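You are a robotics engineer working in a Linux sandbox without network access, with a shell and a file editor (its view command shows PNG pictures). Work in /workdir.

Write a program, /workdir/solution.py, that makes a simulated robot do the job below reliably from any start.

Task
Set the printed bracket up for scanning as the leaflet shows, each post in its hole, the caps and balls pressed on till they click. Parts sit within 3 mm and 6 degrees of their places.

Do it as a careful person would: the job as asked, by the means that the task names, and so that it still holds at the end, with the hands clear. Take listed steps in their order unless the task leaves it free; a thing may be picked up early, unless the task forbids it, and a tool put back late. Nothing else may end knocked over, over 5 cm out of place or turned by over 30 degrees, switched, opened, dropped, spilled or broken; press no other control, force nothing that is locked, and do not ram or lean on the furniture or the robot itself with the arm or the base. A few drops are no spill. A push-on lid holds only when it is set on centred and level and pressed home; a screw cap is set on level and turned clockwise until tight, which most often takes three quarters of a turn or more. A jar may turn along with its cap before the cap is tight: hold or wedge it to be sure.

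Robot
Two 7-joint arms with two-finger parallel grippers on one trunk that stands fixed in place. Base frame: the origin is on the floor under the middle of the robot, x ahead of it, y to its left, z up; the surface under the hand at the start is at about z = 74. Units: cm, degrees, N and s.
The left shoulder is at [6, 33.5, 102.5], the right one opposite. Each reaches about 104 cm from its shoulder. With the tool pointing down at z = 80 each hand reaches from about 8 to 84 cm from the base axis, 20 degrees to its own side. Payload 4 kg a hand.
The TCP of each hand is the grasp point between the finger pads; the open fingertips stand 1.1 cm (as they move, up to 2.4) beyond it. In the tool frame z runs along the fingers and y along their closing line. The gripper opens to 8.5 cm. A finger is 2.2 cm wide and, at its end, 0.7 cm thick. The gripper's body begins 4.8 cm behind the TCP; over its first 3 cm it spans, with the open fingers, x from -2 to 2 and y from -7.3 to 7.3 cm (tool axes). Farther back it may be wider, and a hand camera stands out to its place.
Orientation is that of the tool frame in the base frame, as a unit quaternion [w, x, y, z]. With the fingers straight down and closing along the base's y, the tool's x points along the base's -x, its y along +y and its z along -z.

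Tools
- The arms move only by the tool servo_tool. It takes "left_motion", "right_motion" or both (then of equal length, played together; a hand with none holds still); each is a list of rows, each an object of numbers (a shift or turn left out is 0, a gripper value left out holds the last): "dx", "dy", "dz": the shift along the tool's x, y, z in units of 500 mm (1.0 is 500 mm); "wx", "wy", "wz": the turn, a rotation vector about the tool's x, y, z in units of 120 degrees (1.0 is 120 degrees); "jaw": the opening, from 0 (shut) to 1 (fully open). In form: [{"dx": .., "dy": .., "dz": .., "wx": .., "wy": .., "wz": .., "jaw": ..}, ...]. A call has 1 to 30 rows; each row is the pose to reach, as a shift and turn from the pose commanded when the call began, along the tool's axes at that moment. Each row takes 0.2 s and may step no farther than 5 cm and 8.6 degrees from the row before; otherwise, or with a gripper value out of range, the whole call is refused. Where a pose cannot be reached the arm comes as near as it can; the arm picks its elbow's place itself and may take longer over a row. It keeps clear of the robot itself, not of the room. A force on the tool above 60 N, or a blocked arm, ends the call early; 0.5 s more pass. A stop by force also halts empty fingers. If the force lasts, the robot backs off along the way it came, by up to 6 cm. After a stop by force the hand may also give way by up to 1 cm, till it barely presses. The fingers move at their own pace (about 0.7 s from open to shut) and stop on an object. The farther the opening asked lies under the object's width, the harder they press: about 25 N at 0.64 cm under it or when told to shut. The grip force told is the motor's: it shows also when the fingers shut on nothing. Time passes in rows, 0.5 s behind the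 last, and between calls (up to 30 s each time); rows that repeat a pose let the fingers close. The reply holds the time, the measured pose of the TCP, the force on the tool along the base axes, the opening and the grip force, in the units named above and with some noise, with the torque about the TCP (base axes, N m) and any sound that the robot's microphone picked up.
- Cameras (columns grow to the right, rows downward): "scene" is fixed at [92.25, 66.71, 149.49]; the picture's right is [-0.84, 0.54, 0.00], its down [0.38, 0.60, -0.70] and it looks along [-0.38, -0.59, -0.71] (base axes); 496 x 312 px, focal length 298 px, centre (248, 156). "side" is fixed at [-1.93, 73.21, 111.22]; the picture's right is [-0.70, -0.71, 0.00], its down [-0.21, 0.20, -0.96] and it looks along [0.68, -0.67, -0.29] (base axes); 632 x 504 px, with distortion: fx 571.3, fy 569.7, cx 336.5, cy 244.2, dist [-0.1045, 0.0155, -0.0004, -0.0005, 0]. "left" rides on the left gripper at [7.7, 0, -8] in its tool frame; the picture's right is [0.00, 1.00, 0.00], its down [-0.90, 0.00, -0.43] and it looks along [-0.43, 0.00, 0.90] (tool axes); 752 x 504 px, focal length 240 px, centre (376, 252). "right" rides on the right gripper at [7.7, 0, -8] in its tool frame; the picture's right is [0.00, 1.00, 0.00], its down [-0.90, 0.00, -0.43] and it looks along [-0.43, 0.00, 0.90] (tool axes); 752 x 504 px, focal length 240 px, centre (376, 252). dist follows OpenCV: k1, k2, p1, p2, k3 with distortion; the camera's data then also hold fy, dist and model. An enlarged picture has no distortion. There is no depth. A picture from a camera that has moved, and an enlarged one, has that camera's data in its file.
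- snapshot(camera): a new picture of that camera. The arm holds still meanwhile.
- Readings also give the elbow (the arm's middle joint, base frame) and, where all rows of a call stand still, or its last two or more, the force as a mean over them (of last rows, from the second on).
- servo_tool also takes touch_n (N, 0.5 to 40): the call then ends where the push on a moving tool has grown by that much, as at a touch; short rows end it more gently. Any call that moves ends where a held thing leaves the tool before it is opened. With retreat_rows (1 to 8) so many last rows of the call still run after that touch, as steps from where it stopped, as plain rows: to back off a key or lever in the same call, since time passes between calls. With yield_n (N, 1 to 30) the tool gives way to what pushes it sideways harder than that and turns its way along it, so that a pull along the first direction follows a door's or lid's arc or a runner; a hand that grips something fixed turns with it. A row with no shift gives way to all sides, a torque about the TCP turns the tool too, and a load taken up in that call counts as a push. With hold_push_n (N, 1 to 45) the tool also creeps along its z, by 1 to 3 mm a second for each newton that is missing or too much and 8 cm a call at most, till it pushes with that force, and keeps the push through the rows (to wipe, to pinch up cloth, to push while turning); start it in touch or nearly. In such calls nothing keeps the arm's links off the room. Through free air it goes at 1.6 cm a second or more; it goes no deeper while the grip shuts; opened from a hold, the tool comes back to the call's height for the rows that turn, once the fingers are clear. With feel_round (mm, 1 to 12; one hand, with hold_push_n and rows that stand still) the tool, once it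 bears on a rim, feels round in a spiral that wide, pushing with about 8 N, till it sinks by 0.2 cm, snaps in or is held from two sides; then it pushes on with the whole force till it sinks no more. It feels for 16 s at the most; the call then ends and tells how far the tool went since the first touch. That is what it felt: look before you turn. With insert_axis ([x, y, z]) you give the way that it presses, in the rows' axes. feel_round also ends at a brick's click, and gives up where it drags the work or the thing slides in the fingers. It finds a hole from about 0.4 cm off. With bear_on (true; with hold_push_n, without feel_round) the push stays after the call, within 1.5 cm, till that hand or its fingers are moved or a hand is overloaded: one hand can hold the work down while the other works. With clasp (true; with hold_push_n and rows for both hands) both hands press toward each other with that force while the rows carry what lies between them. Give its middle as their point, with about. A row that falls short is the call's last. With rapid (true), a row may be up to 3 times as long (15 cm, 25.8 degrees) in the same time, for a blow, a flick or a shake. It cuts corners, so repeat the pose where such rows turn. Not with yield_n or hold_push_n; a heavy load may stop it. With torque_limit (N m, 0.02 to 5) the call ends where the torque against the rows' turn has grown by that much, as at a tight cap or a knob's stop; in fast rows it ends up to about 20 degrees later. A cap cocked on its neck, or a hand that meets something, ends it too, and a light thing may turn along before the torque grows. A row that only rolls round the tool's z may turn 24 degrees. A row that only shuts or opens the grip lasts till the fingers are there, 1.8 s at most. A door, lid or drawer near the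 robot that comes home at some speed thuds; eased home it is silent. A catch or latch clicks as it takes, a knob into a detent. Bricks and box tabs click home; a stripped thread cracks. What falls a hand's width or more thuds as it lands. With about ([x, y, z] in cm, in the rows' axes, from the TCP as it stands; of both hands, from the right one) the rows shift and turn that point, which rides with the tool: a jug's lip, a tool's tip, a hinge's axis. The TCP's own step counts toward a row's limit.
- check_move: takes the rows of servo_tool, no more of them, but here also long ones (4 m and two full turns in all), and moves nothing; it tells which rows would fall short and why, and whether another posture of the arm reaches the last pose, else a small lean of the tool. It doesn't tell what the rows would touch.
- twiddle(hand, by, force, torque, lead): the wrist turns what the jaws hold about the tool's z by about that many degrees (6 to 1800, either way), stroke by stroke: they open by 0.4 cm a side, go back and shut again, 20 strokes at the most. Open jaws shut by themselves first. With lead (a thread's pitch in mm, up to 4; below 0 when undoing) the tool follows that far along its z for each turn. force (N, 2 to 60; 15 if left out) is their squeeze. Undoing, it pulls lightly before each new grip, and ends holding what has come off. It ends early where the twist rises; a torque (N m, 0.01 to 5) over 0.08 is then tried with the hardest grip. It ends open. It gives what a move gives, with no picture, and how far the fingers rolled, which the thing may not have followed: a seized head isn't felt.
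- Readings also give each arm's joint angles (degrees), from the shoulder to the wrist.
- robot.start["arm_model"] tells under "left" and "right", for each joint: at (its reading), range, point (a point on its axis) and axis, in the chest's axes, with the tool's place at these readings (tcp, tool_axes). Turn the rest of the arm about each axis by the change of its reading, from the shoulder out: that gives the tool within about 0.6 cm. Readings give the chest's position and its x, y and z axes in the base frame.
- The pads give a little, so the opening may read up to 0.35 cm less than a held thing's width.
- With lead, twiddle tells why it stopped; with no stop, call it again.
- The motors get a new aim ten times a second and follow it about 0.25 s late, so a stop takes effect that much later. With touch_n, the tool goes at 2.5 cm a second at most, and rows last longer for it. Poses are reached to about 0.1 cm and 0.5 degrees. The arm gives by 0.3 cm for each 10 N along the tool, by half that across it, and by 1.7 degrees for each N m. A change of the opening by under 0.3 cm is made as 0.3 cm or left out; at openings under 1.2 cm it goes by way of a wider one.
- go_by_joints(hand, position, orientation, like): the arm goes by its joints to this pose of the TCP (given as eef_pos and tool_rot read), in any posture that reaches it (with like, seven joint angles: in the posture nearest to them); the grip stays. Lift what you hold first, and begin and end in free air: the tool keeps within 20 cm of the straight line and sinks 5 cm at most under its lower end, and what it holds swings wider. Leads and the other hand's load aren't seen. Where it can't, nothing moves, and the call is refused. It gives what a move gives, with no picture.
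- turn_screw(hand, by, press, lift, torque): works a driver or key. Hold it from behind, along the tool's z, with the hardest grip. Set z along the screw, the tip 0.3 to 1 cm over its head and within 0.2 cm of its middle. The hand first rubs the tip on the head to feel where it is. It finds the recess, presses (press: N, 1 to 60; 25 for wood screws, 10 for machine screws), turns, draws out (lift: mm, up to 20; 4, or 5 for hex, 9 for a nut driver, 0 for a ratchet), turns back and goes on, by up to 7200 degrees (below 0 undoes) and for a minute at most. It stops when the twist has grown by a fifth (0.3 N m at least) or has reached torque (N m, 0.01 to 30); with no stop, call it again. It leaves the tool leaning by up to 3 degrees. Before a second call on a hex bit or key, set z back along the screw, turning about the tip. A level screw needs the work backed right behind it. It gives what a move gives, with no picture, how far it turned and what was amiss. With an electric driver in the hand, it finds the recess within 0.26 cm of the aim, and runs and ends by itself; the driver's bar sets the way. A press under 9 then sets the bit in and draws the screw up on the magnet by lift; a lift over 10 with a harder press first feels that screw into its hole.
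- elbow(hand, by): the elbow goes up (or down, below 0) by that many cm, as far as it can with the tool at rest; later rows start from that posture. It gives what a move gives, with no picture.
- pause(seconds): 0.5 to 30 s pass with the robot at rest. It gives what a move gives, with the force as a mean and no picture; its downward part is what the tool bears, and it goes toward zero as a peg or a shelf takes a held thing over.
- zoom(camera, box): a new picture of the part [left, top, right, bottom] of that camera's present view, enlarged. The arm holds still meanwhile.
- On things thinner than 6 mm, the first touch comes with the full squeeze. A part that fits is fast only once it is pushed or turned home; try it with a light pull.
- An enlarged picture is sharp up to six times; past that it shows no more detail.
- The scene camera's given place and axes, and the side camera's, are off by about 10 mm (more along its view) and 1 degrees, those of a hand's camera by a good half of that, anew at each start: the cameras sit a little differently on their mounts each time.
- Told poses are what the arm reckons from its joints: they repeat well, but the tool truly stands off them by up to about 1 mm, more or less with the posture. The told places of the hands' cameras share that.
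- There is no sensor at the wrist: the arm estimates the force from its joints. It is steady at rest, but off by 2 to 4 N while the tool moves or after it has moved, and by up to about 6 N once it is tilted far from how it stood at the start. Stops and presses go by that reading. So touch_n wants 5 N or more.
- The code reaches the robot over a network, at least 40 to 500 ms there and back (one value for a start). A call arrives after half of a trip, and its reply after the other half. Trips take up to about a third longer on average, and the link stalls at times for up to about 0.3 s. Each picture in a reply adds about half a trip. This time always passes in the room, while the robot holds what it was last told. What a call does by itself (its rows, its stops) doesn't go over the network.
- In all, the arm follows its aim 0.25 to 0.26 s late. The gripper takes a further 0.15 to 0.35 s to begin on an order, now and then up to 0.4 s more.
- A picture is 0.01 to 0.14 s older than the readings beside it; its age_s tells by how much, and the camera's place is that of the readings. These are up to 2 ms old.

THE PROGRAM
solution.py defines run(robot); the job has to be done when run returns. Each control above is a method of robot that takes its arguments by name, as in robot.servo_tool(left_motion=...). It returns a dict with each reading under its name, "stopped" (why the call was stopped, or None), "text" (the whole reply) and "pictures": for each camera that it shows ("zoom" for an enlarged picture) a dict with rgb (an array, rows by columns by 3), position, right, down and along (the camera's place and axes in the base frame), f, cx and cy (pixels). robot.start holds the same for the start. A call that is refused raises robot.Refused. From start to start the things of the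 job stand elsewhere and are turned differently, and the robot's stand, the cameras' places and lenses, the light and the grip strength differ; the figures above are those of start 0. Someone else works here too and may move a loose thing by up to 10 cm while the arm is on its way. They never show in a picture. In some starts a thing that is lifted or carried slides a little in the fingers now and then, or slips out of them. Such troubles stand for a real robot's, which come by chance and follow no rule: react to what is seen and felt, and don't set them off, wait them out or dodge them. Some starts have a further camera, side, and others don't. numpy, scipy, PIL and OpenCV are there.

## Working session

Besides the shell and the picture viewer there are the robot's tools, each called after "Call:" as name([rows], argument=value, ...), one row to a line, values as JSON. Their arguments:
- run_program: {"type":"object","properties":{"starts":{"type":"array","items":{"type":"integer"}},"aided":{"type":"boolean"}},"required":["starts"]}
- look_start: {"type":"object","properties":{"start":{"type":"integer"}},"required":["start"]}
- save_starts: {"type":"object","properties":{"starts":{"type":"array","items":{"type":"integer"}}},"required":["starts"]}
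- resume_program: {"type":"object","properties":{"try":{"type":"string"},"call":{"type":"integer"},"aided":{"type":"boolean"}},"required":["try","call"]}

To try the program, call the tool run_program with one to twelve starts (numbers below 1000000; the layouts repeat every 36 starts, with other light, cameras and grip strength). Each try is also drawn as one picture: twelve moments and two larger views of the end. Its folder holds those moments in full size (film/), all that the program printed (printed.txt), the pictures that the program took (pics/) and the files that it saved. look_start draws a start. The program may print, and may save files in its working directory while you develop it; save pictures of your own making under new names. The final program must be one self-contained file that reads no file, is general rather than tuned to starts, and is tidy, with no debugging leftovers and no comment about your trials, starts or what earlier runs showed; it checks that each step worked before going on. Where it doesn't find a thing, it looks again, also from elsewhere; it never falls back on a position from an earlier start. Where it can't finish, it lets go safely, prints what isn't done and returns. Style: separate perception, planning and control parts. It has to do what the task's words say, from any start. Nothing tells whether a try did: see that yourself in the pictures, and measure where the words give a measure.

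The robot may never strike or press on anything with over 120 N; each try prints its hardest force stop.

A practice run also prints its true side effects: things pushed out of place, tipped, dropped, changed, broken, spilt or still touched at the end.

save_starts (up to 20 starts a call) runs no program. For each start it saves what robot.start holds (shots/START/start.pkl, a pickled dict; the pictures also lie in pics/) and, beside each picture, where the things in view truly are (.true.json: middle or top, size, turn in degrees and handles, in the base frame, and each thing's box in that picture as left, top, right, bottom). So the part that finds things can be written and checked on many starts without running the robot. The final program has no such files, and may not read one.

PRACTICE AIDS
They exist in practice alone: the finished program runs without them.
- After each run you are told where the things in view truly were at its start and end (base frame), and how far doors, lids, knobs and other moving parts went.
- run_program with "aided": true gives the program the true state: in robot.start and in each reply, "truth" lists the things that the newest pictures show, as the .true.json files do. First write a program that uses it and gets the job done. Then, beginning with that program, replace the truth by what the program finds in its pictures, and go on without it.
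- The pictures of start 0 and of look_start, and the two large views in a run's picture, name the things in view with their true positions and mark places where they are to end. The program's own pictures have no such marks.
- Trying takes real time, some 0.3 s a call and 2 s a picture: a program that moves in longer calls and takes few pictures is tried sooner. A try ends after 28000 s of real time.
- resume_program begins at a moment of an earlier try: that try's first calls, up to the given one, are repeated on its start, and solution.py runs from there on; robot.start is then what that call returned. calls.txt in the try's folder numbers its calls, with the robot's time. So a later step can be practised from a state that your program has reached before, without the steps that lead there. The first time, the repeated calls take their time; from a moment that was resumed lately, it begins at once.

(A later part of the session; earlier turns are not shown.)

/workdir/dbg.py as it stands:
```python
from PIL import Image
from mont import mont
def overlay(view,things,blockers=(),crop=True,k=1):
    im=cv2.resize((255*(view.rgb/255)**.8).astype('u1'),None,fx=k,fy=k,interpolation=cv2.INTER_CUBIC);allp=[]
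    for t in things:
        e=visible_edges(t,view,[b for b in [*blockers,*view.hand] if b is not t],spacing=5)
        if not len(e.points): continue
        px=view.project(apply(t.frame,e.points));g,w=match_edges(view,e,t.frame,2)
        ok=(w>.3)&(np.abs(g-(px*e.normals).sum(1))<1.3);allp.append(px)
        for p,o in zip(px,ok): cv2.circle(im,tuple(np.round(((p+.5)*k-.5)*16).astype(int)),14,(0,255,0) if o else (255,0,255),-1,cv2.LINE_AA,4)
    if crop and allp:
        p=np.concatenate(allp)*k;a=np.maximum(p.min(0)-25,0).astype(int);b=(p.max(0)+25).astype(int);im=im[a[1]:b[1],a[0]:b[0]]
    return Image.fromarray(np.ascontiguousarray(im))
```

```bash
cd /workdir; cat src/e_plan.py src/f_control.py src/g_job.py dev/log.py dev/survey.py
```

```text
# =============================================================================
# Planning
# =============================================================================

class Kinematics:
    """One arm's joints, solved with the third joint (the elbow's swing) held still."""

    def __init__(self, model, chest):
        self.at = np.array(model['at'], float)
        self.limits = np.array(model['range'], float)
        self.points = apply(chest, model['point'])
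        self.axes = unit(np.array(model['axis']) @ chest[:3, :3].T)
        self.tool = chest @ pose(model['tcp'], Rotation.from_matrix(np.array(model['tool_axes']).T).as_matrix())
        self.shoulder = self.points[1]
        self.wrist_in_tool = apply(inverse(self.tool), self.points[5])
        roll, bend = turn(self.axes[4], -self.at[4]), turn(self.axes[5], -self.at[5])
        self.straight_wrist = roll @ bend @ turn(self.axes[6], -self.at[6]) @ self.tool[:3, :3]
        hinge = roll @ self.axes[5]
        self.wrist_basis = np.stack([np.cross(hinge, self.axes[4]), hinge, self.axes[4]], 1)
        self.last_sign = np.sign(roll @ bend @ self.axes[6] @ self.axes[4])

    def _upper_arm(self, q):
        frame = pose(np.zeros((len(q), 3)))
        points, axes = [], []
        for j in range(4):
            points.append(frame[:, :3, :3] @ self.points[j] + frame[:, :3, 3])
            axes.append(frame[:, :3, :3] @ self.axes[j])
            r = turn(self.axes[j], q[:, j] - self.at[j])
            frame = frame @ pose(self.points[j] - r @ self.points[j], r)
        wrist = frame[:, :3, :3] @ self.points[5] + frame[:, :3, 3]
        return frame[:, :3, :3], wrist, points, axes

    def solve(self, tools, swing_angle):
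        """Joint angles for an array of tool poses, and each one's margin to the limits in degrees."""
        tools = np.reshape(tools, (-1, 4, 4))
        goal = tools[:, :3, :3] @ self.wrist_in_tool + tools[:, :3, 3]
        q = np.tile([0.0, 45.0, swing_angle, 60.0, 0, 0, 0], (len(goal), 1))
        for _ in range(14):
            rotation, wrist, points, axes = self._upper_arm(q)
            jacobian = np.stack([np.cross(axes[j], wrist - points[j]) for j in (0, 1, 3)], 2)
            transposed = np.swapaxes(jacobian, 1, 2)
            step = np.linalg.solve(transposed @ jacobian + np.eye(3), transposed @ (goal - wrist)[..., None])[..., 0]
            q[:, [0, 1, 3]] += np.clip(np.degrees(step), -25, 25)
            q[:, 3] = np.maximum(q[:, 3], self.limits[3, 0])
        rotation, wrist, _, _ = self._upper_arm(q)
        m = np.swapaxes(rotation, 1, 2) @ tools[:, :3, :3] @ self.straight_wrist.T
        m = self.wrist_basis.T @ m @ self.wrist_basis
        q[:, 4] = np.degrees(np.arctan2(m[:, 1, 2], m[:, 0, 2]))
        q[:, 5] = np.degrees(np.arccos(np.clip(m[:, 2, 2], -1, 1)))
        q[:, 6] = self.last_sign * np.degrees(np.arctan2(m[:, 2, 1], -m[:, 2, 0]))
        margin = np.minimum(q - self.limits[:, 0], self.limits[:, 1] - q).min(1)
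        margin = np.minimum(margin, q[:, 5] - 10)
        return q, np.where(np.linalg.norm(goal - wrist, axis=1) < 0.2, margin, -99.0)

    def drawn_in(self, tool, reach=67.0):
        """The pose, moved level toward the shoulder until the wrist is within easy reach."""
        wrist = apply(tool, self.wrist_in_tool) - self.shoulder
        excess = np.linalg.norm(wrist[:2]) - np.sqrt(reach ** 2 - wrist[2] ** 2)
        return shifted(tool, -unit(wrist * [1, 1, 0]) * max(excess, 0))


PITCHES = (0, 10, -10, 20, -20, 30, -30, 38, -38, 45, -45, 52, -52)
HAND_BOUNDS = np.array([(15.0, -72.0, TABLE_Z + 0.1), (100.0, 74.0, 200.0)])
RELEASE_SPARE = 0.9
HIGH = 102.0
SWEEP = np.array([0, 1.5, 3, 5.5, 9])[:, None] * Z


def hand_boxes(opening):
    """The hand as boxes; its body is given more room than the fingers."""
    return np.concatenate([finger_boxes(opening), BODY_BOXES + np.array([-0.5, 0.5])[:, None]])


def box_corners(boxes):
    return np.where(np.indices((2, 2, 2)).reshape(3, -1).T, boxes[:, None, 1], boxes[:, None, 0]).reshape(-1, 3)


def clearance(tools, boxes, points, enough=2.0):
    """How near the boxes come to the points at any of these poses; 0 if they leave the room over the table."""
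    corners, least = box_corners(boxes), enough
    low, high = corners.min(0) - enough, corners.max(0) + enough
    for tool in tools:
        placed = apply(tool, corners)
        if np.any(placed < HAND_BOUNDS[0]) or np.any(placed > HAND_BOUNDS[1]):
            return 0.0
        local = apply(inverse(tool), points)
        local = local[np.all((local > low) & (local < high), axis=1), None]
        gaps = np.maximum(np.maximum(boxes[:, 0] - local, local - boxes[:, 1]), 0)
        least = np.linalg.norm(gaps, axis=2).min(initial=least)
    return least


def obstacle_points(things):
    return np.concatenate([thing.skin for thing in things])


def grasps(thing, floor):
    """Tool poses from which the fingers can close on the thing."""
    kind = thing.kind
    standing = abs(thing.frame[2, 2]) > 0.9
    if standing and kind is not STRAP:
        yaws = np.arange(0, 360, 15)
    else:
        yaws = heading(thing.frame[:3, 0 if standing else 2]) + np.array([0, 180])
    tip = fingertip(kind.width)
    tip_corners = np.array([(-1.1, 0, tip), (1.1, 0, tip)])
    tools = []
    for axes in tool_axes(*np.meshgrid(yaws, PITCHES)).reshape(-1, 3, 3):
        for grip in kind.grips:
            tool = pose(apply(thing.frame, grip) - (tip - 1.1) * axes[:, 2], axes)
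            lowest = apply(inverse(thing.frame) @ tool, tip_corners)[:, 2].min()
            tool = shifted(tool, max(kind.finger_floor - lowest, 0) * thing.frame[:3, 2])
            tools.append(shifted(tool, max(floor + 0.28 - apply(tool, tip_corners)[:, 2].min(), 0) * Z))
    return np.array(tools)


def alike_frames(kind, frame):
    """The frames in which a part stands just as it does in this one."""
    return frame @ pose(rotation=turn(Z, np.arange(0, 360, kind.period or 15)))


@dataclass
class Transfer:
    """How one hand takes a thing to a goal."""
    side: str
    grasp: np.ndarray
    opening: float
    cost: float


class Planner:
    """Chooses hands, grasps and paths that the arms can reach without touching anything."""

    def __init__(self, start):
        chest = pose(start['chest position'], np.array(start['chest axes']).T)
        self.arms = {side: Kinematics(start['arm_model'][side], chest) for side in SIDES}

    def pose_costs(self, side, tools):
        """Lower for poses that are upright and well within the joints' ranges; infinite out of reach."""
        margin = np.minimum(self.arms[side].solve(tools, 0)[1], self.arms[side].solve(shifted(tools, 8 * Z), 0)[1])
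        across = np.maximum(-SIDES[side] * tools[:, 1, 3] - 15, 0)
        cost = (angle_between(tools[:, :3, 2], -Z) / 30) ** 2 + (np.maximum(35 - margin, 0) / 20) ** 2 + across / 8
        return np.where((margin > 8) & (across < 18), cost, np.inf)

    @staticmethod
    def crowding(tool, opening, points):
        """Lower where the hand has more room on its way straight down to the pose; infinite if it has none."""
        boxes = hand_boxes(opening)
        in_reach = points[points[:, 2] > apply(tool, box_corners(boxes))[:, 2].min() - 0.22]
        room = clearance(shifted(np.tile(tool, (len(SWEEP), 1, 1)), SWEEP), boxes, in_reach, 1.2)
        return 3 * (1.2 - room) ** 2 if room > 0.2 else np.inf

    def placing(self, side, kind, in_hand, goals, points):
        """The cost and the index of the best among the goal frames for a part held like this."""
        tools = goals @ inverse(in_hand)
        costs, best = self.pose_costs(side, tools), (np.inf, None)
        for i in np.argsort(costs):
            if costs[i] >= best[0] - 0.1:
                break
            cost = costs[i] + self.crowding(tools[i], kind.width + RELEASE_SPARE, points)
            if cost < best[0]:
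                best = (cost, i)
        return best

    def transfer(self, thing, goals, world, sides=SIDES):
        """The best way to take a thing to one of the goal frames in one go, or None."""
        kind = thing.kind
        points = obstacle_points(world.without(thing).things())
        tools = grasps(thing, world.floor(thing.centre[None])[0])
        costs = {side: self.pose_costs(side, tools) for side in sides}
        best, bound, placings = None, np.inf, {}
        for cost, side, i in sorted((cost, side, i) for side in sides for i, cost in enumerate(costs[side])):
            if cost >= bound - 0.1:
                break
            in_hand = inverse(tools[i]) @ thing.frame
            hold = (side, *in_hand[:3, 0 if kind.period else 2:].round(1).ravel())
            if hold not in placings:
                placings[hold] = self.placing(side, kind, in_hand, goals, points)[0]
            for spare, penalty in ((1.8, 0.0), (0.9, 1.0)):
                total = cost + placings[hold] + penalty
                if total < bound:
                    total += self.crowding(tools[i], kind.width + spare, points)
                if total < bound:
                    best, bound = Transfer(side, tools[i], kind.width + spare, total), total
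        return best

    @staticmethod
    def free_spots(kind, points):
        """Places on the table in front of the robot with room round them, the best first."""
        spots = np.stack(np.meshgrid(np.arange(36, 67, 3.0), np.arange(-42, 43, 3.0)), -1).reshape(-1, 2)
        room = KDTree(points[:, :2]).query(spots)[0] - kind.radius
        cost = (np.maximum(9 - room, 0) ** 2 + np.abs(spots[:, 1]) + 0.5 * np.abs(spots[:, 0] - 50))
        return [(*spots[i], TABLE_Z) for i in np.argsort(cost) if room[i] > 1.5]

    def staging(self, thing, goals, world):
        """Frames on the table from which the thing can go on to the goals, and the way there; or None."""
        kind = thing.kind
        others = world.without(thing)
        tried = []
        for spot in self.free_spots(kind, obstacle_points(others.things())):
            if len(tried) < 8 and all(np.linalg.norm(np.subtract(spot, old)) > 10 for old in tried):
                tried.append(spot)
                for tilt in kind.tilts[:2]:
                    frames = pose(spot, turn(Z, np.arange(0, 360, 30 if tilt or kind.period else 360))) @ kind.resting(tilt)
                    onward = [self.transfer(Thing(kind, frame), goals, others) for frame in frames]
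                    good = [alike_frames(kind, frame) for frame, way in zip(frames, onward) if way and way.cost < 6]
                    way = self.transfer(thing, np.concatenate(good), world) if good else None
                    if way:
                        return np.concatenate(good), way
        return None

    def route(self, side, start, goal, swing_angle, boxes, points):
        """Poses up, across and down from start to goal that the arm can follow, or None."""
        arm = self.arms[side]
        for lift in (0, 2.5, 5, 8, 12, 16, 21):
            height = max(start[2, 3], goal[2, 3]) + lift
            first, last = at_height(start, height), at_height(goal, height)
            middle = (first[:3, 3] + last[:3, 3]) / 2
            outward = (middle - arm.shoulder) * [1, 1, 0]
            inner = middle - unit(outward) * max(np.linalg.norm(outward) - 48, 0)
            for stops in ([], [pose(inner, first[:3, :3]), pose(inner, last[:3, :3])]):
                for winding in (0, -360, 360):
                    corners = [first, *stops, last]
                    across = np.concatenate([blend(a, b, winding * (i == len(stops) // 2))
                                             for i, (a, b) in enumerate(zip(corners, corners[1:]))])
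                    joints, margin = arm.solve(np.concatenate([[first], across]), swing_angle)
                    if margin[1:].min() > min(3, margin[0]) - 0.1 > -50 and np.abs(np.diff(joints, axis=0)).max() < 45:
                        if clearance(across, boxes, points) > 1.3:
                            return np.concatenate([blend(start, first), across, blend(last, goal)])
                        break
        return None


def at_height(frame, height):
    return shifted(frame, (height - frame[2, 3]) * Z)


def blend(start, goal, winding=0, step=3.0):
    """Poses from start to goal that ease in and out; the turn about the vertical is made by itself."""
    yaw, last_yaw = heading(start[:3, 1]), heading(goal[:3, 1])
    spin = wrap(last_yaw - yaw) + winding
    lean = turn(Z, -yaw) @ start[:3, :3]
    tip = to_rotvec(lean.T @ turn(Z, -last_yaw) @ goal[:3, :3])
    shift = goal[:3, 3] - start[:3, 3]
    count = int(max(np.linalg.norm(shift) / step, np.hypot(spin, np.linalg.norm(tip)) / 5.2)) + 1
    share = np.arange(1, count + 1) / count
    share = (share ** 2 * (3 - 2 * share))[:, None]
    return pose(start[:3, 3] + share * shift, turn(Z, yaw + spin * share[:, 0]) @ lean @ from_rotvec(share * tip))


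# =============================================================================
# Control
# =============================================================================

class Setback(Exception):
    """A step did not work out; the job may try again."""


class Hand:
    """One arm with its gripper and camera."""

    def __init__(self, robot, side, readings, planner):
        self.robot, self.side, self.readings, self.planner = robot, side, readings, planner
        picture = robot.start['pictures'][side]
        axes = Rotation.from_matrix(np.stack([picture[name] for name in ('right', 'down', 'along')], 1))
        self.mount = inverse(self.tool) @ pose(picture['position'], axes.as_matrix())
        self.table_colour = np.median(picture['rgb'][100:290, 200:550].reshape(-1, 3), axis=0)
        self.first_view = self._view(picture)
        self.load = None   # the held part, with its frame in the tool's

    @property
    def tool(self):
        w, x, y, z = self.readings[f'{self.side}_tool_rot']
        return pose(self.readings[f'{self.side}_eef_pos'], Rotation.from_quat([x, y, z, w]).as_matrix())

    @property
    def opening(self):
        return self.readings[f'{self.side}_width']

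    @property
    def joints(self):
        return np.array(self.readings[f'{self.side}_joint angles'])

    @property
    def held(self):
        return Thing(self.load.kind, self.tool @ self.load.frame)

    def _view(self, picture):
        return View(picture, self.tool, self.opening, self.mount, self.table_colour)

    def look(self):
        return self._view(self.robot.snapshot(camera=self.side)['pictures'][self.side])

    def look_at(self, points, border):
        """An enlarged view of the points with a border of so many cm round them."""
        wide = self.first_view
        as_first = apply(wide.frame @ inverse(self.tool @ self.mount), points)
        pixels = np.clip(wide.project(as_first), 0, wide.size)
        low, high = pixels.min(0), pixels.max(0)
        share = np.max((high - low + 2 * border * wide.scale(as_first.mean(0))) / wide.size)
        size = np.clip(share, 1 / 6, 0.99) * wide.size
        corner = np.clip((low + high - size) / 2, 0.1, wide.size - size - 0.1)
        reply = self.robot.zoom(camera=self.side, box=[*corner.tolist(), *(corner + size).tolist()])
        return self._view(reply['pictures']['zoom'])

    def follow(self, poses, opening=None, **options):
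        """Play the poses as rows; returns the last reply."""
        while True:
            steps = inverse(self.tool) @ np.asarray(poses[:30])
            turns = to_rotvec(steps[:, :3, :3])
            count = max(np.argmax(np.append(np.linalg.norm(turns, axis=1) > 165, True)), 1)
            rows = [dict(zip(('dx', 'dy', 'dz', 'wx', 'wy', 'wz'), map(float, [*step[:3, 3] / 50, *spin / 120])))
                    for step, spin in zip(steps[:count], turns)]
            if opening is not None:
                rows[0]['jaw'] = float(np.clip(opening / JAW_SPAN, 0, 1))
            reply = self.robot.servo_tool(**{f'{self.side}_motion': rows}, **options)
            self.readings.update(reply)
            poses, opening = poses[count:], None
            if reply['stopped'] or not len(poses):
                return reply

    def move(self, goal, opening=None, step=2.0, **options):
        """Go straight to a pose nearby."""
        return self.follow([*blend(self.tool, goal, step=step), goal], opening, **options)

    def rise(self, height):
        return self.move(shifted(self.tool, height * Z), step=1.5)

    def set_jaws(self, opening):
        return self.follow([self.tool] * 4, opening)

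    def is_at(self, goal):
        miss = inverse(goal) @ self.tool
        return np.linalg.norm(miss[:3, 3]) < 0.6 and np.linalg.norm(to_rotvec(miss[:3, :3])) < 2.5

    def check_load(self):
        """Raise a setback if the fingers no longer hold their part."""
        if self.load and self.opening < self.load.kind.width - 0.5:
            name, self.load = self.load.kind.name, None
            raise Setback(f'the {name} is not in the fingers')

    def travel(self, goal, points, opening=None):
        """Go to a pose over whatever stands in between."""
        boxes = hand_boxes(max(self.opening, opening or 0))
        if self.load:
            corners = apply(self.load.frame, self.load.kind.corners)
            boxes = np.concatenate([boxes, [[corners.min(0), corners.max(0)]]])
        path = self.planner.route(self.side, self.tool, goal, self.joints[2], boxes, points)
        if path is not None:
            self.follow([*path, goal], opening)
            self.check_load()
        if not self.is_at(goal):
            self._travel_by_joints(goal, opening)

    def _travel_by_joints(self, goal, opening):
        """Change the arm's posture high over the table on the way to the goal."""
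        arm = self.planner.arms[self.side]
        self.move(arm.drawn_in(at_height(self.tool, HIGH)), opening)
        above = arm.drawn_in(at_height(goal, HIGH))
        x, y, z, w = Rotation.from_matrix(above[:3, :3]).as_quat().tolist()
        self.readings.update(self.robot.go_by_joints(hand=self.side, position=above[:3, 3].tolist(),
                                                     orientation=[w, x, y, z], like=arm.solve(above, 0)[0][0].tolist()))
        self.check_load()
        self.move(at_height(goal, max(goal[2, 3], TABLE_Z + 20)))
        self.move(goal)
        self.check_load()
        if not self.is_at(goal):
            raise Setback(f'the {self.side} hand did not reach its goal')


# =============================================================================
# The job
# =============================================================================

HOVER = 7.0


class Job:
    """Finds the parts and seats them one by one."""

    def __init__(self, robot):
        self.planner = Planner(robot.start)
        readings = dict(robot.start)
        self.hands = {side: Hand(robot, side, readings, self.planner) for side in SIDES}
        self.world = World()

    # ---- getting about

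    def go(self, hand, goal, opening=None):
        """Take a hand to a pose, with the other one out of its way."""
        for other in self.hands.values():
            if other is not hand:
                self.park(other)
        hand.travel(goal, obstacle_points(self.world.things()), opening)

    def park(self, hand):
        place = np.array([38.0, 52.0 * SIDES[hand.side], HIGH])
        if np.linalg.norm(hand.tool[:3, 3] - place) > 3:
            tools = pose(place, tool_axes(np.arange(0, 360, 15)))
            wrist = self.planner.arms[hand.side].solve(tools, 0)[0][:, 6]
            goal = tools[np.argmin(np.abs(wrist - np.clip(hand.joints[6], -110, 110)))]
            hand.travel(goal, obstacle_points(self.world.things()))

    # ---- finding things

    def look_from(self, hand, x, y, yaw, height=98.0):
        tool = self.planner.arms[hand.side].drawn_in(pose((min(x, 70), y, height), tool_axes(yaw)))
        self.go(hand, tool, JAW_SPAN)
        return hand.look()

    def find_roughly(self, kind, views):
        """Find a large thing in views whose cameras are not calibrated yet."""
        found = [item for view in views for item in self.world.candidates(kind, 0, [view]) if item[0] > LIKELY]
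        self.world.loose += apart(found)[:1]

    def survey(self):
        """Calibrate both cameras on the plate and find everything on the table."""
        views = [hand.first_view for hand in self.hands.values()]
        for kind in (LEAFLET, PLATE):
            self.find_roughly(kind, views)
        if not self.world.plate:
            raise Setback('the plate is not in sight')
        views = []
        for hand in self.hands.values():
            views += self.survey_side(hand)
        self.world.loose = [self.world.plate]
        self.world.search(views)

    def survey_side(self, hand):
        out = SIDES[hand.side]
        x, y, _ = self.world.plate.centre
        stations = [(x - 3, y + 3 * out, 0), (x + 3, y + 2 * out, 90 * out), (x + 1, y + 12 * out, 180),
                    (70, 38 * out, 180), (58, 33 * out, 90 * out)]
        views = [self.look_from(hand, *station) for station in stations] + [hand.first_view]
        result = calibrate(views, hand.mount)
        if not result:
            raise Setback(f'the {hand.side} camera could not be calibrated')
        hand.mount, plate = result
        self.world.plate.frame = plate.frame
        return views


# ---- development only
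import pickle, time, traceback
np.set_printoptions(precision=2, suppress=True, linewidth=200)
VIEWS = []
T0 = time.time()
def wrap_method(cls, name, after):
    old = getattr(cls, name)
    def new(*a, **k):
        r = old(*a, **k); after(r, *a, **k); return r
    setattr(cls, name, new)
def _v(r, hand, picture):
    r.index = len(VIEWS)
    VIEWS.append(dict(side=hand.side, jpg=cv2.imencode('.png', np.asarray(picture['rgb'], 'u1'))[1], f=picture['f'], cx=picture['cx'], cy=picture['cy'], tool=r.tool, opening=hand.opening, mount=hand.mount, table=hand.table_colour, t=hand.readings['t']))
wrap_method(Hand, '_view', _v)
def _f(r, hand, poses, opening=None, **o):
    g = np.asarray(poses[-1]); e = hand.tool[:3, 3] - g[:3, 3]
    sound = [l for l in r['text'].split('\n') if not any(l.startswith(p) for p in ('t:', 'left_', 'right_', 'chest'))]
    if VERBOSE or sound or np.abs(e).max() > .3:
        print(f"    t{r['t']:.0f} {hand.side[0]} n{len(poses)} {o or ''} at{hand.tool[:3, 3]} e{e} r{np.linalg.norm(to_rotvec(g[:3, :3].T @ hand.tool[:3, :3])):.1f} w{hand.opening} g{r[hand.side + '_grip_force']} F{r[hand.side + '_ft_force']} q{hand.joints.round().astype(int)}", *sound)
wrap_method(Hand, 'follow', _f)
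wrap_method(Hand, '_travel_by_joints', lambda r, hand, goal, opening: print('    BY JOINTS', hand.side, goal[:3, 3], hand.joints))
VERBOSE = True
def dump(job):
    pickle.dump(dict(views=VIEWS, mounts={s: h.mount for s, h in job.hands.items()}, loose=[(t.kind.name, t.frame) for t in job.world.loose]), open('log.pkl', 'wb'))
def run(robot):
    job = Job(robot)
    try:
        job.world.search = lambda *a, **k: None
        job.survey()
        print(job.world.plate.frame[:3, 3], [h.mount[:3, 3] for h in job.hands.values()], 'real', time.time() - T0)
    except Exception:
        print(traceback.format_exc())
    dump(job)
```

```bash
cd /workdir; cat lib.py tsurv.py tplan.py truth.py mont.py; ls runs/008_start8 runs/008_start8/*/ | head -60; ls shots | head -50; ls start0/pics
```

```text
import glob,json,pickle,time,sys,os
for f in sorted(glob.glob('/workdir/src/*.py')): exec(compile(open(f).read(),f,'exec'))
exec(open('/workdir/dbg.py').read())
from truth import alltruth
np.set_printoptions(precision=2,suppress=True,linewidth=200)
def q2R(q): return Rotation.from_quat([q[1],q[2],q[3],q[0]]).as_matrix()
NAMES={'hole plate':PLATE,'rest post':REST_POST,'clamp post':CLAMP_POST,'printed bracket':BRACKET,'clamp strap':STRAP,'long stem':LONG_STEM,'short stem':SHORT_STEM,'target drum':DRUM,'clamp cap':CAP,'reference ball':BALL}
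def mid(t): c=t.kind.corners;return apply(t.frame,(c.min(0)+c.max(0))/2)
def compare(world,s,tol=1.):
    out=[];used=[]
    for t in alltruth(s%36):
        c=world.all_of(NAMES[t['name']]);d=[np.linalg.norm(mid(x)-t['centre']) for x in c]
        if not d or min(d)>tol: out.append(f"MISS {t['name']} {t['centre']} {min(d) if d else -1:.1f}")
        else: used.append(min(d))
    return out,used
def draw(view,things,k=1):
    im=np.ascontiguousarray(cv2.resize(view.rgb.astype('u1'),None,fx=k,fy=k))
    for t in things:
        e=visible_edges(t,view,view.hand,spacing=3)
        for p in view.project(apply(t.frame,e.points)): cv2.circle(im,tuple(np.round((p+.5)*k-.5).astype(int)),0,(255,0,255),-1)
    return Image.fromarray(im)
KINDS={k.name:k for k in SURROUNDINGS+PARTS}
def load(run):
    d=pickle.load(open(glob.glob(f'/workdir/runs/{run}/log.pkl')[0],'rb'));vs=[]
    for i,v in enumerate(d['views']):
        w=View(dict(rgb=cv2.imdecode(v['jpg'],1),f=v['f'],cx=v['cx'],cy=v['cy']),v['tool'],v['opening'],v['mount'],v['table']);w.side=v['side'];w.index=i;w.t=v['t'];vs.append(w)
    return d,vs
exec(open('lib.py').read())
def resurvey(r,verbose=True):
    d,vs=load(r);allv=[];s=int(r.split('start')[1])
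    for side in SIDES:
        v=[x for x in vs if x.side==side][:6];v=v[1:]+v[:1]
        if len(v)<3: continue
        m,p=calibrate(v,inverse(v[-1].tool)@v[-1].frame);allv+=v
    w=World([p]);old=World.candidates;t0=time.time()
    def c(self,kind,tilt,views):
        f=old(self,kind,tilt,views)
        if verbose: print('  ',kind.name,tilt,[(round(float(m),2),*t.centre[:2].round().astype(int).tolist()) for m,t in sorted(f,key=lambda x:-x[0]) if m>.25])
        return f
    World.candidates=c;w.search(allv);World.candidates=old
    miss,e=compare(w,s);print(r,round(time.time()-t0),'max err',round(max(e),2),miss,[k.name for k in KINDS.values() if w.missing(k)])
    return w,allv
if __name__=='__main__':
    for r in sys.argv[1:]: w,allv=resurvey(r)
    mont([draw(v,w.loose) for v in allv[:3]+allv[6:9]],'v/a.png',3,500)
exec(open('lib.py').read())
KINDS={k.name:k for k in SURROUNDINGS+PARTS}
W=pickle.load(open('worlds.pkl','rb'))
for s in map(int,sys.argv[1:]):
    st,l=W[s];w=World([Thing(KINDS[n],f) for n,f in l]);P=Planner(st);out=[];t0=time.time()
    for seat in SEATS:
        goals=alike_frames(seat.kind,seat.frame(w.plate));ws=[(P.transfer(t,goals,w),t) for t in w.all_of(seat.kind)]
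        if not ws: out.append('-');continue
        ok=[x for x in ws if x[0]]
        if ok:
            way,t=min(ok,key=lambda x:x[0].cost);out.append(f"{way.side[0]}{way.cost:.1f}/{angle_between(way.grasp[:3,2],-Z):.0f}")
        else:
            t=ws[0][1];r=P.staging(t,goals,w);out.append(f"[{seat.kind.name} {t.centre[:2].round()} {'STAGE %s%.1f'%(r[1].side[0],r[1].cost) if r else 'FAIL'}]")
        w.loose.remove(t);w.seated.append(seat)
    print(s,round(time.time()-t0),' '.join(out),flush=True)
import json,glob,pickle,numpy as np
def truth(s):
    return json.load(open(f'shots/{s}/pics/000_right.true.json'))['things']
def alltruth(s):
    out=[]
    for f in sorted(glob.glob(f'shots/{s}/pics/*.true.json')):
        for t in json.load(open(f))['things']:
            if not any(t['name']==o['name'] and t['centre']==o['centre'] for o in out): out.append(t)
    return out
if __name__=='__main__':
  for s in range(36):
    T=alltruth(s)
    d=pickle.load(open(f'shots/{s}/start.pkl','rb'))
    print(s,len(T),'chest',d['chest position'],'L',d['left_eef_pos'],'R',d['right_eef_pos'], list(d['pictures']))
    if s<8:
      print('   ','; '.join(f"{t['name']} {t['centre']} {t['yaw']:.0f}/{t['tilt']}" for t in T))
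import sys
from PIL import Image, ImageDraw
def mont(files, out, cols, w=None, labels=None):
    ims=[Image.open(f).convert('RGB') if isinstance(f,str) else f for f in files]
    if w: ims=[i.resize((w,int(i.height*w/i.width)),Image.LANCZOS) for i in ims]
    W=max(i.width for i in ims);H=max(i.height for i in ims)
    rows=(len(ims)+cols-1)//cols
    M=Image.new('RGB',(W*cols,H*rows))
    for k,i in enumerate(ims):
        M.paste(i,((k%cols)*W,(k//cols)*H))
        ImageDraw.Draw(M).text(((k%cols)*W+3,(k//cols)*H+3),str(labels[k] if labels else (files[k][-28:] if isinstance(files[k],str) else k)),fill=(255,0,0))
    M.save(out)
if __name__=='__main__':
    mont(sys.argv[4:],sys.argv[1],int(sys.argv[2]),int(sys.argv[3]) or None)
runs/008_start8:
calls.txt
film
film.png
log.pkl
pics
printed.txt
solution.py

runs/008_start8/film/:
00_0s.png
01_10s.png
02_16s.png
03_25s.png
04_30s.png
05_39s.png
06_52s.png
07_57s.png
08_63s.png
09_68s.png
10_76s.png
11_76s.png

runs/008_start8/pics/:
000_left.json
000_left.png
000_right.json
000_right.png
000_scene.json
000_scene.png
000_side.json
000_side.png
006_left.json
006_left.png
009_left.json
009_left.png
012_left.json
012_left.png
014_left.json
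014_left.png
017_left.json
017_left.png
024_right.json
024_right.png
027_right.json
027_right.png
030_right.json
030_right.png
032_right.json
032_right.png
035_right.json
035_right.png
0
1
10
11
12
13
14
15
16
17
18
19
2
20
21
22
23
24
25
26
27
28
29
3
30
31
32
33
34
35
4
5
6
7
8
9
000_left.json
000_left.png
000_right.json
000_right.png
000_scene.json
000_scene.png
000_side.json
000_side.png
```

View /workdir/start0/pics/000_scene.png

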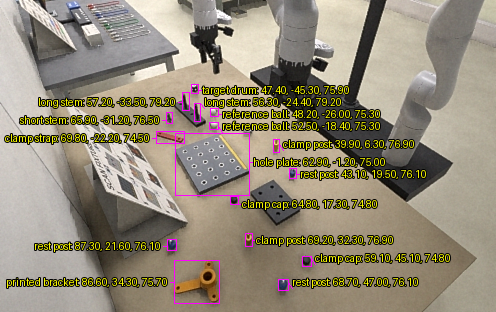

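View /workdir/runs/008_start8/film.png

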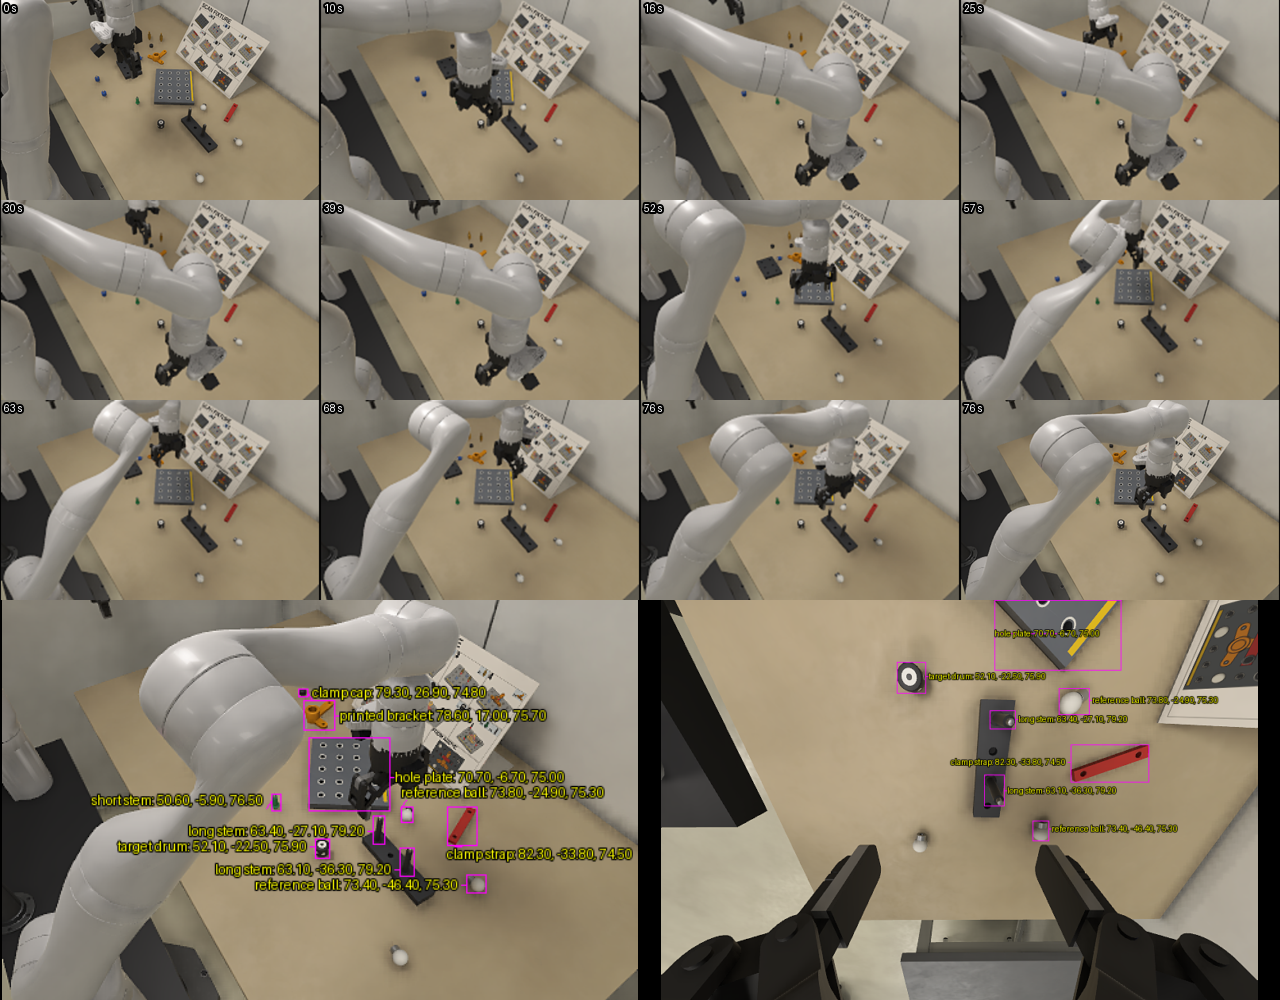

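```bash
cd /workdir; cat runs/008_start8/printed.txt | cut -c1-260 | head -60; cat dbg.py; ls v | head -50
```

```text
    t16 r n57  at[ 38.12 -51.97 101.97] e[ 0.12  0.03 -0.03] r0.1 w8.51 g0.0 F[-0.2, -1.0, 1.0] q[-27  11   5 100  -1  70 -58] right joints allow a turn about the tool's z of: [120.0, -240.0]
    t20 l n13  at[58.69  1.81 97.95] e[-0.    0.01 -0.05] r0.1 w8.51 g0.0 F[1.1, 0.9, 0.2] q[ 22  47 -23  50  16  86 141] left joints allow a turn about the tool's z of: [40.0, -340.0]
    t25 l n21  at[58.74  1.82 98.04] e[0.01 0.03 0.04] r0.5 w8.51 g0.0 F[0.2, 1.6, -0.5] q[28 46 -5 50  4 84 58] left joints allow a turn about the tool's z of: [130.0, -250.0]
    t30 l n21  at[62.16  8.43 98.05] e[-0.03 -0.06  0.05] r0.5 w8.51 g0.1 F[-0.3, 0.7, -0.1] q[ 30  46  15  50 -10  85 -18] left joints allow a turn about the tool's z of: [210.0, -170.0]
    t34 l n13  at[67.42 37.84 97.94] e[ 0.04  0.02 -0.06] r0.4 w8.51 g0.1 F[2.4, 1.9, 0.6] q[  2  46  16  49 -11  86  10] left joints allow a turn about the tool's z of: [180.0, -200.0]
    t39 l n21  at[58.02 32.94 98.06] e[ 0.02 -0.06  0.06] r0.4 w8.51 g0.0 F[0.2, 1.8, 1.8] q[-4 32 -6 76  3 73 88] left joints allow a turn about the tool's z of: [130.0, -310.0]
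    t45 l n22  at[ 37.95  52.03 101.95] e[-0.05  0.03 -0.05] r0.4 w8.51 g0.1 F[1.7, 0.5, -0.2] q[-18  10  16 100  -3  70  35] left joints allow a turn about the tool's z of: [140.0, -220.0]
    t57 r n56  at[ 63.41 -11.36  98.12] e[ 0.11 -0.07  0.12] r0.4 w8.51 g0.0 F[-0.4, -2.5, -0.7] q[  3  53 -52  48  39  91 140] right joints allow a turn about the tool's z of: [340.0, -40.0]
    t63 r n21  at[ 63.23 -11.17  97.99] e[-0.04 -0.02 -0.01] r0.4 w8.51 g0.1 F[-0.7, -1.7, -0.1] q[  8  49 -35  50  26  87  56] right joints allow a turn about the tool's z of: [250.0, -130.0]
    t68 r n21  at[ 65.86 -19.51  98.  ] e[ 0.01 -0.01  0.  ] r0.4 w8.51 g0.0 F[-0.1, -0.6, 0.5] q[  6  47 -16  49  11  85 -19] right joints allow a turn about the tool's z of: [170.0, -210.0]
    t71 r n10  at[ 67.4  -37.84  98.02] e[ 0.07 -0.03  0.02] r0.3 w8.51 g0.1 F[-1.1, -2.3, -0.4] q[-11  47 -17  48  12  86  -1] right joints allow a turn about the tool's z of: [190.0, -190.0]
    t76 r n21  at[ 58.01 -33.    97.96] e[ 0.01  0.   -0.04] r0.2 w8.51 g0.0 F[-0.9, -1.3, 1.5] q[-21  37 -40  75  24  76  72] right joints allow a turn about the tool's z of: [310.0, -130.0]
[70.71 -6.68 76.  ] [array([ 7.71, -0.16, -7.97]), array([ 7.19, -0.03, -6.78])] real 119.55516457557678
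from PIL import Image
from mont import mont
def overlay(view,things,blockers=(),crop=True,k=1):
    im=cv2.resize((255*(view.rgb/255)**.8).astype('u1'),None,fx=k,fy=k,interpolation=cv2.INTER_CUBIC);allp=[]
    for t in things:
        e=visible_edges(t,view,[b for b in [*blockers,*view.hand] if b is not t],spacing=5)
        if not len(e.points): continue
        px=view.project(apply(t.frame,e.points));g,w=match_edges(view,e,t.frame,2)
        ok=(w>.3)&(np.abs(g-(px*e.normals).sum(1))<1.3);allp.append(px)
        for p,o in zip(px,ok): cv2.circle(im,tuple(np.round(((p+.5)*k-.5)*16).astype(int)),14,(0,255,0) if o else (255,0,255),-1,cv2.LINE_AA,4)
    if crop and allp:
        p=np.concatenate(allp)*k;a=np.maximum(p.min(0)-25,0).astype(int);b=(p.max(0)+25).astype(int);im=im[a[1]:b[1],a[0]:b[0]]
    return Image.fromarray(np.ascontiguousarray(im))
a.png
b.png
c.png
```

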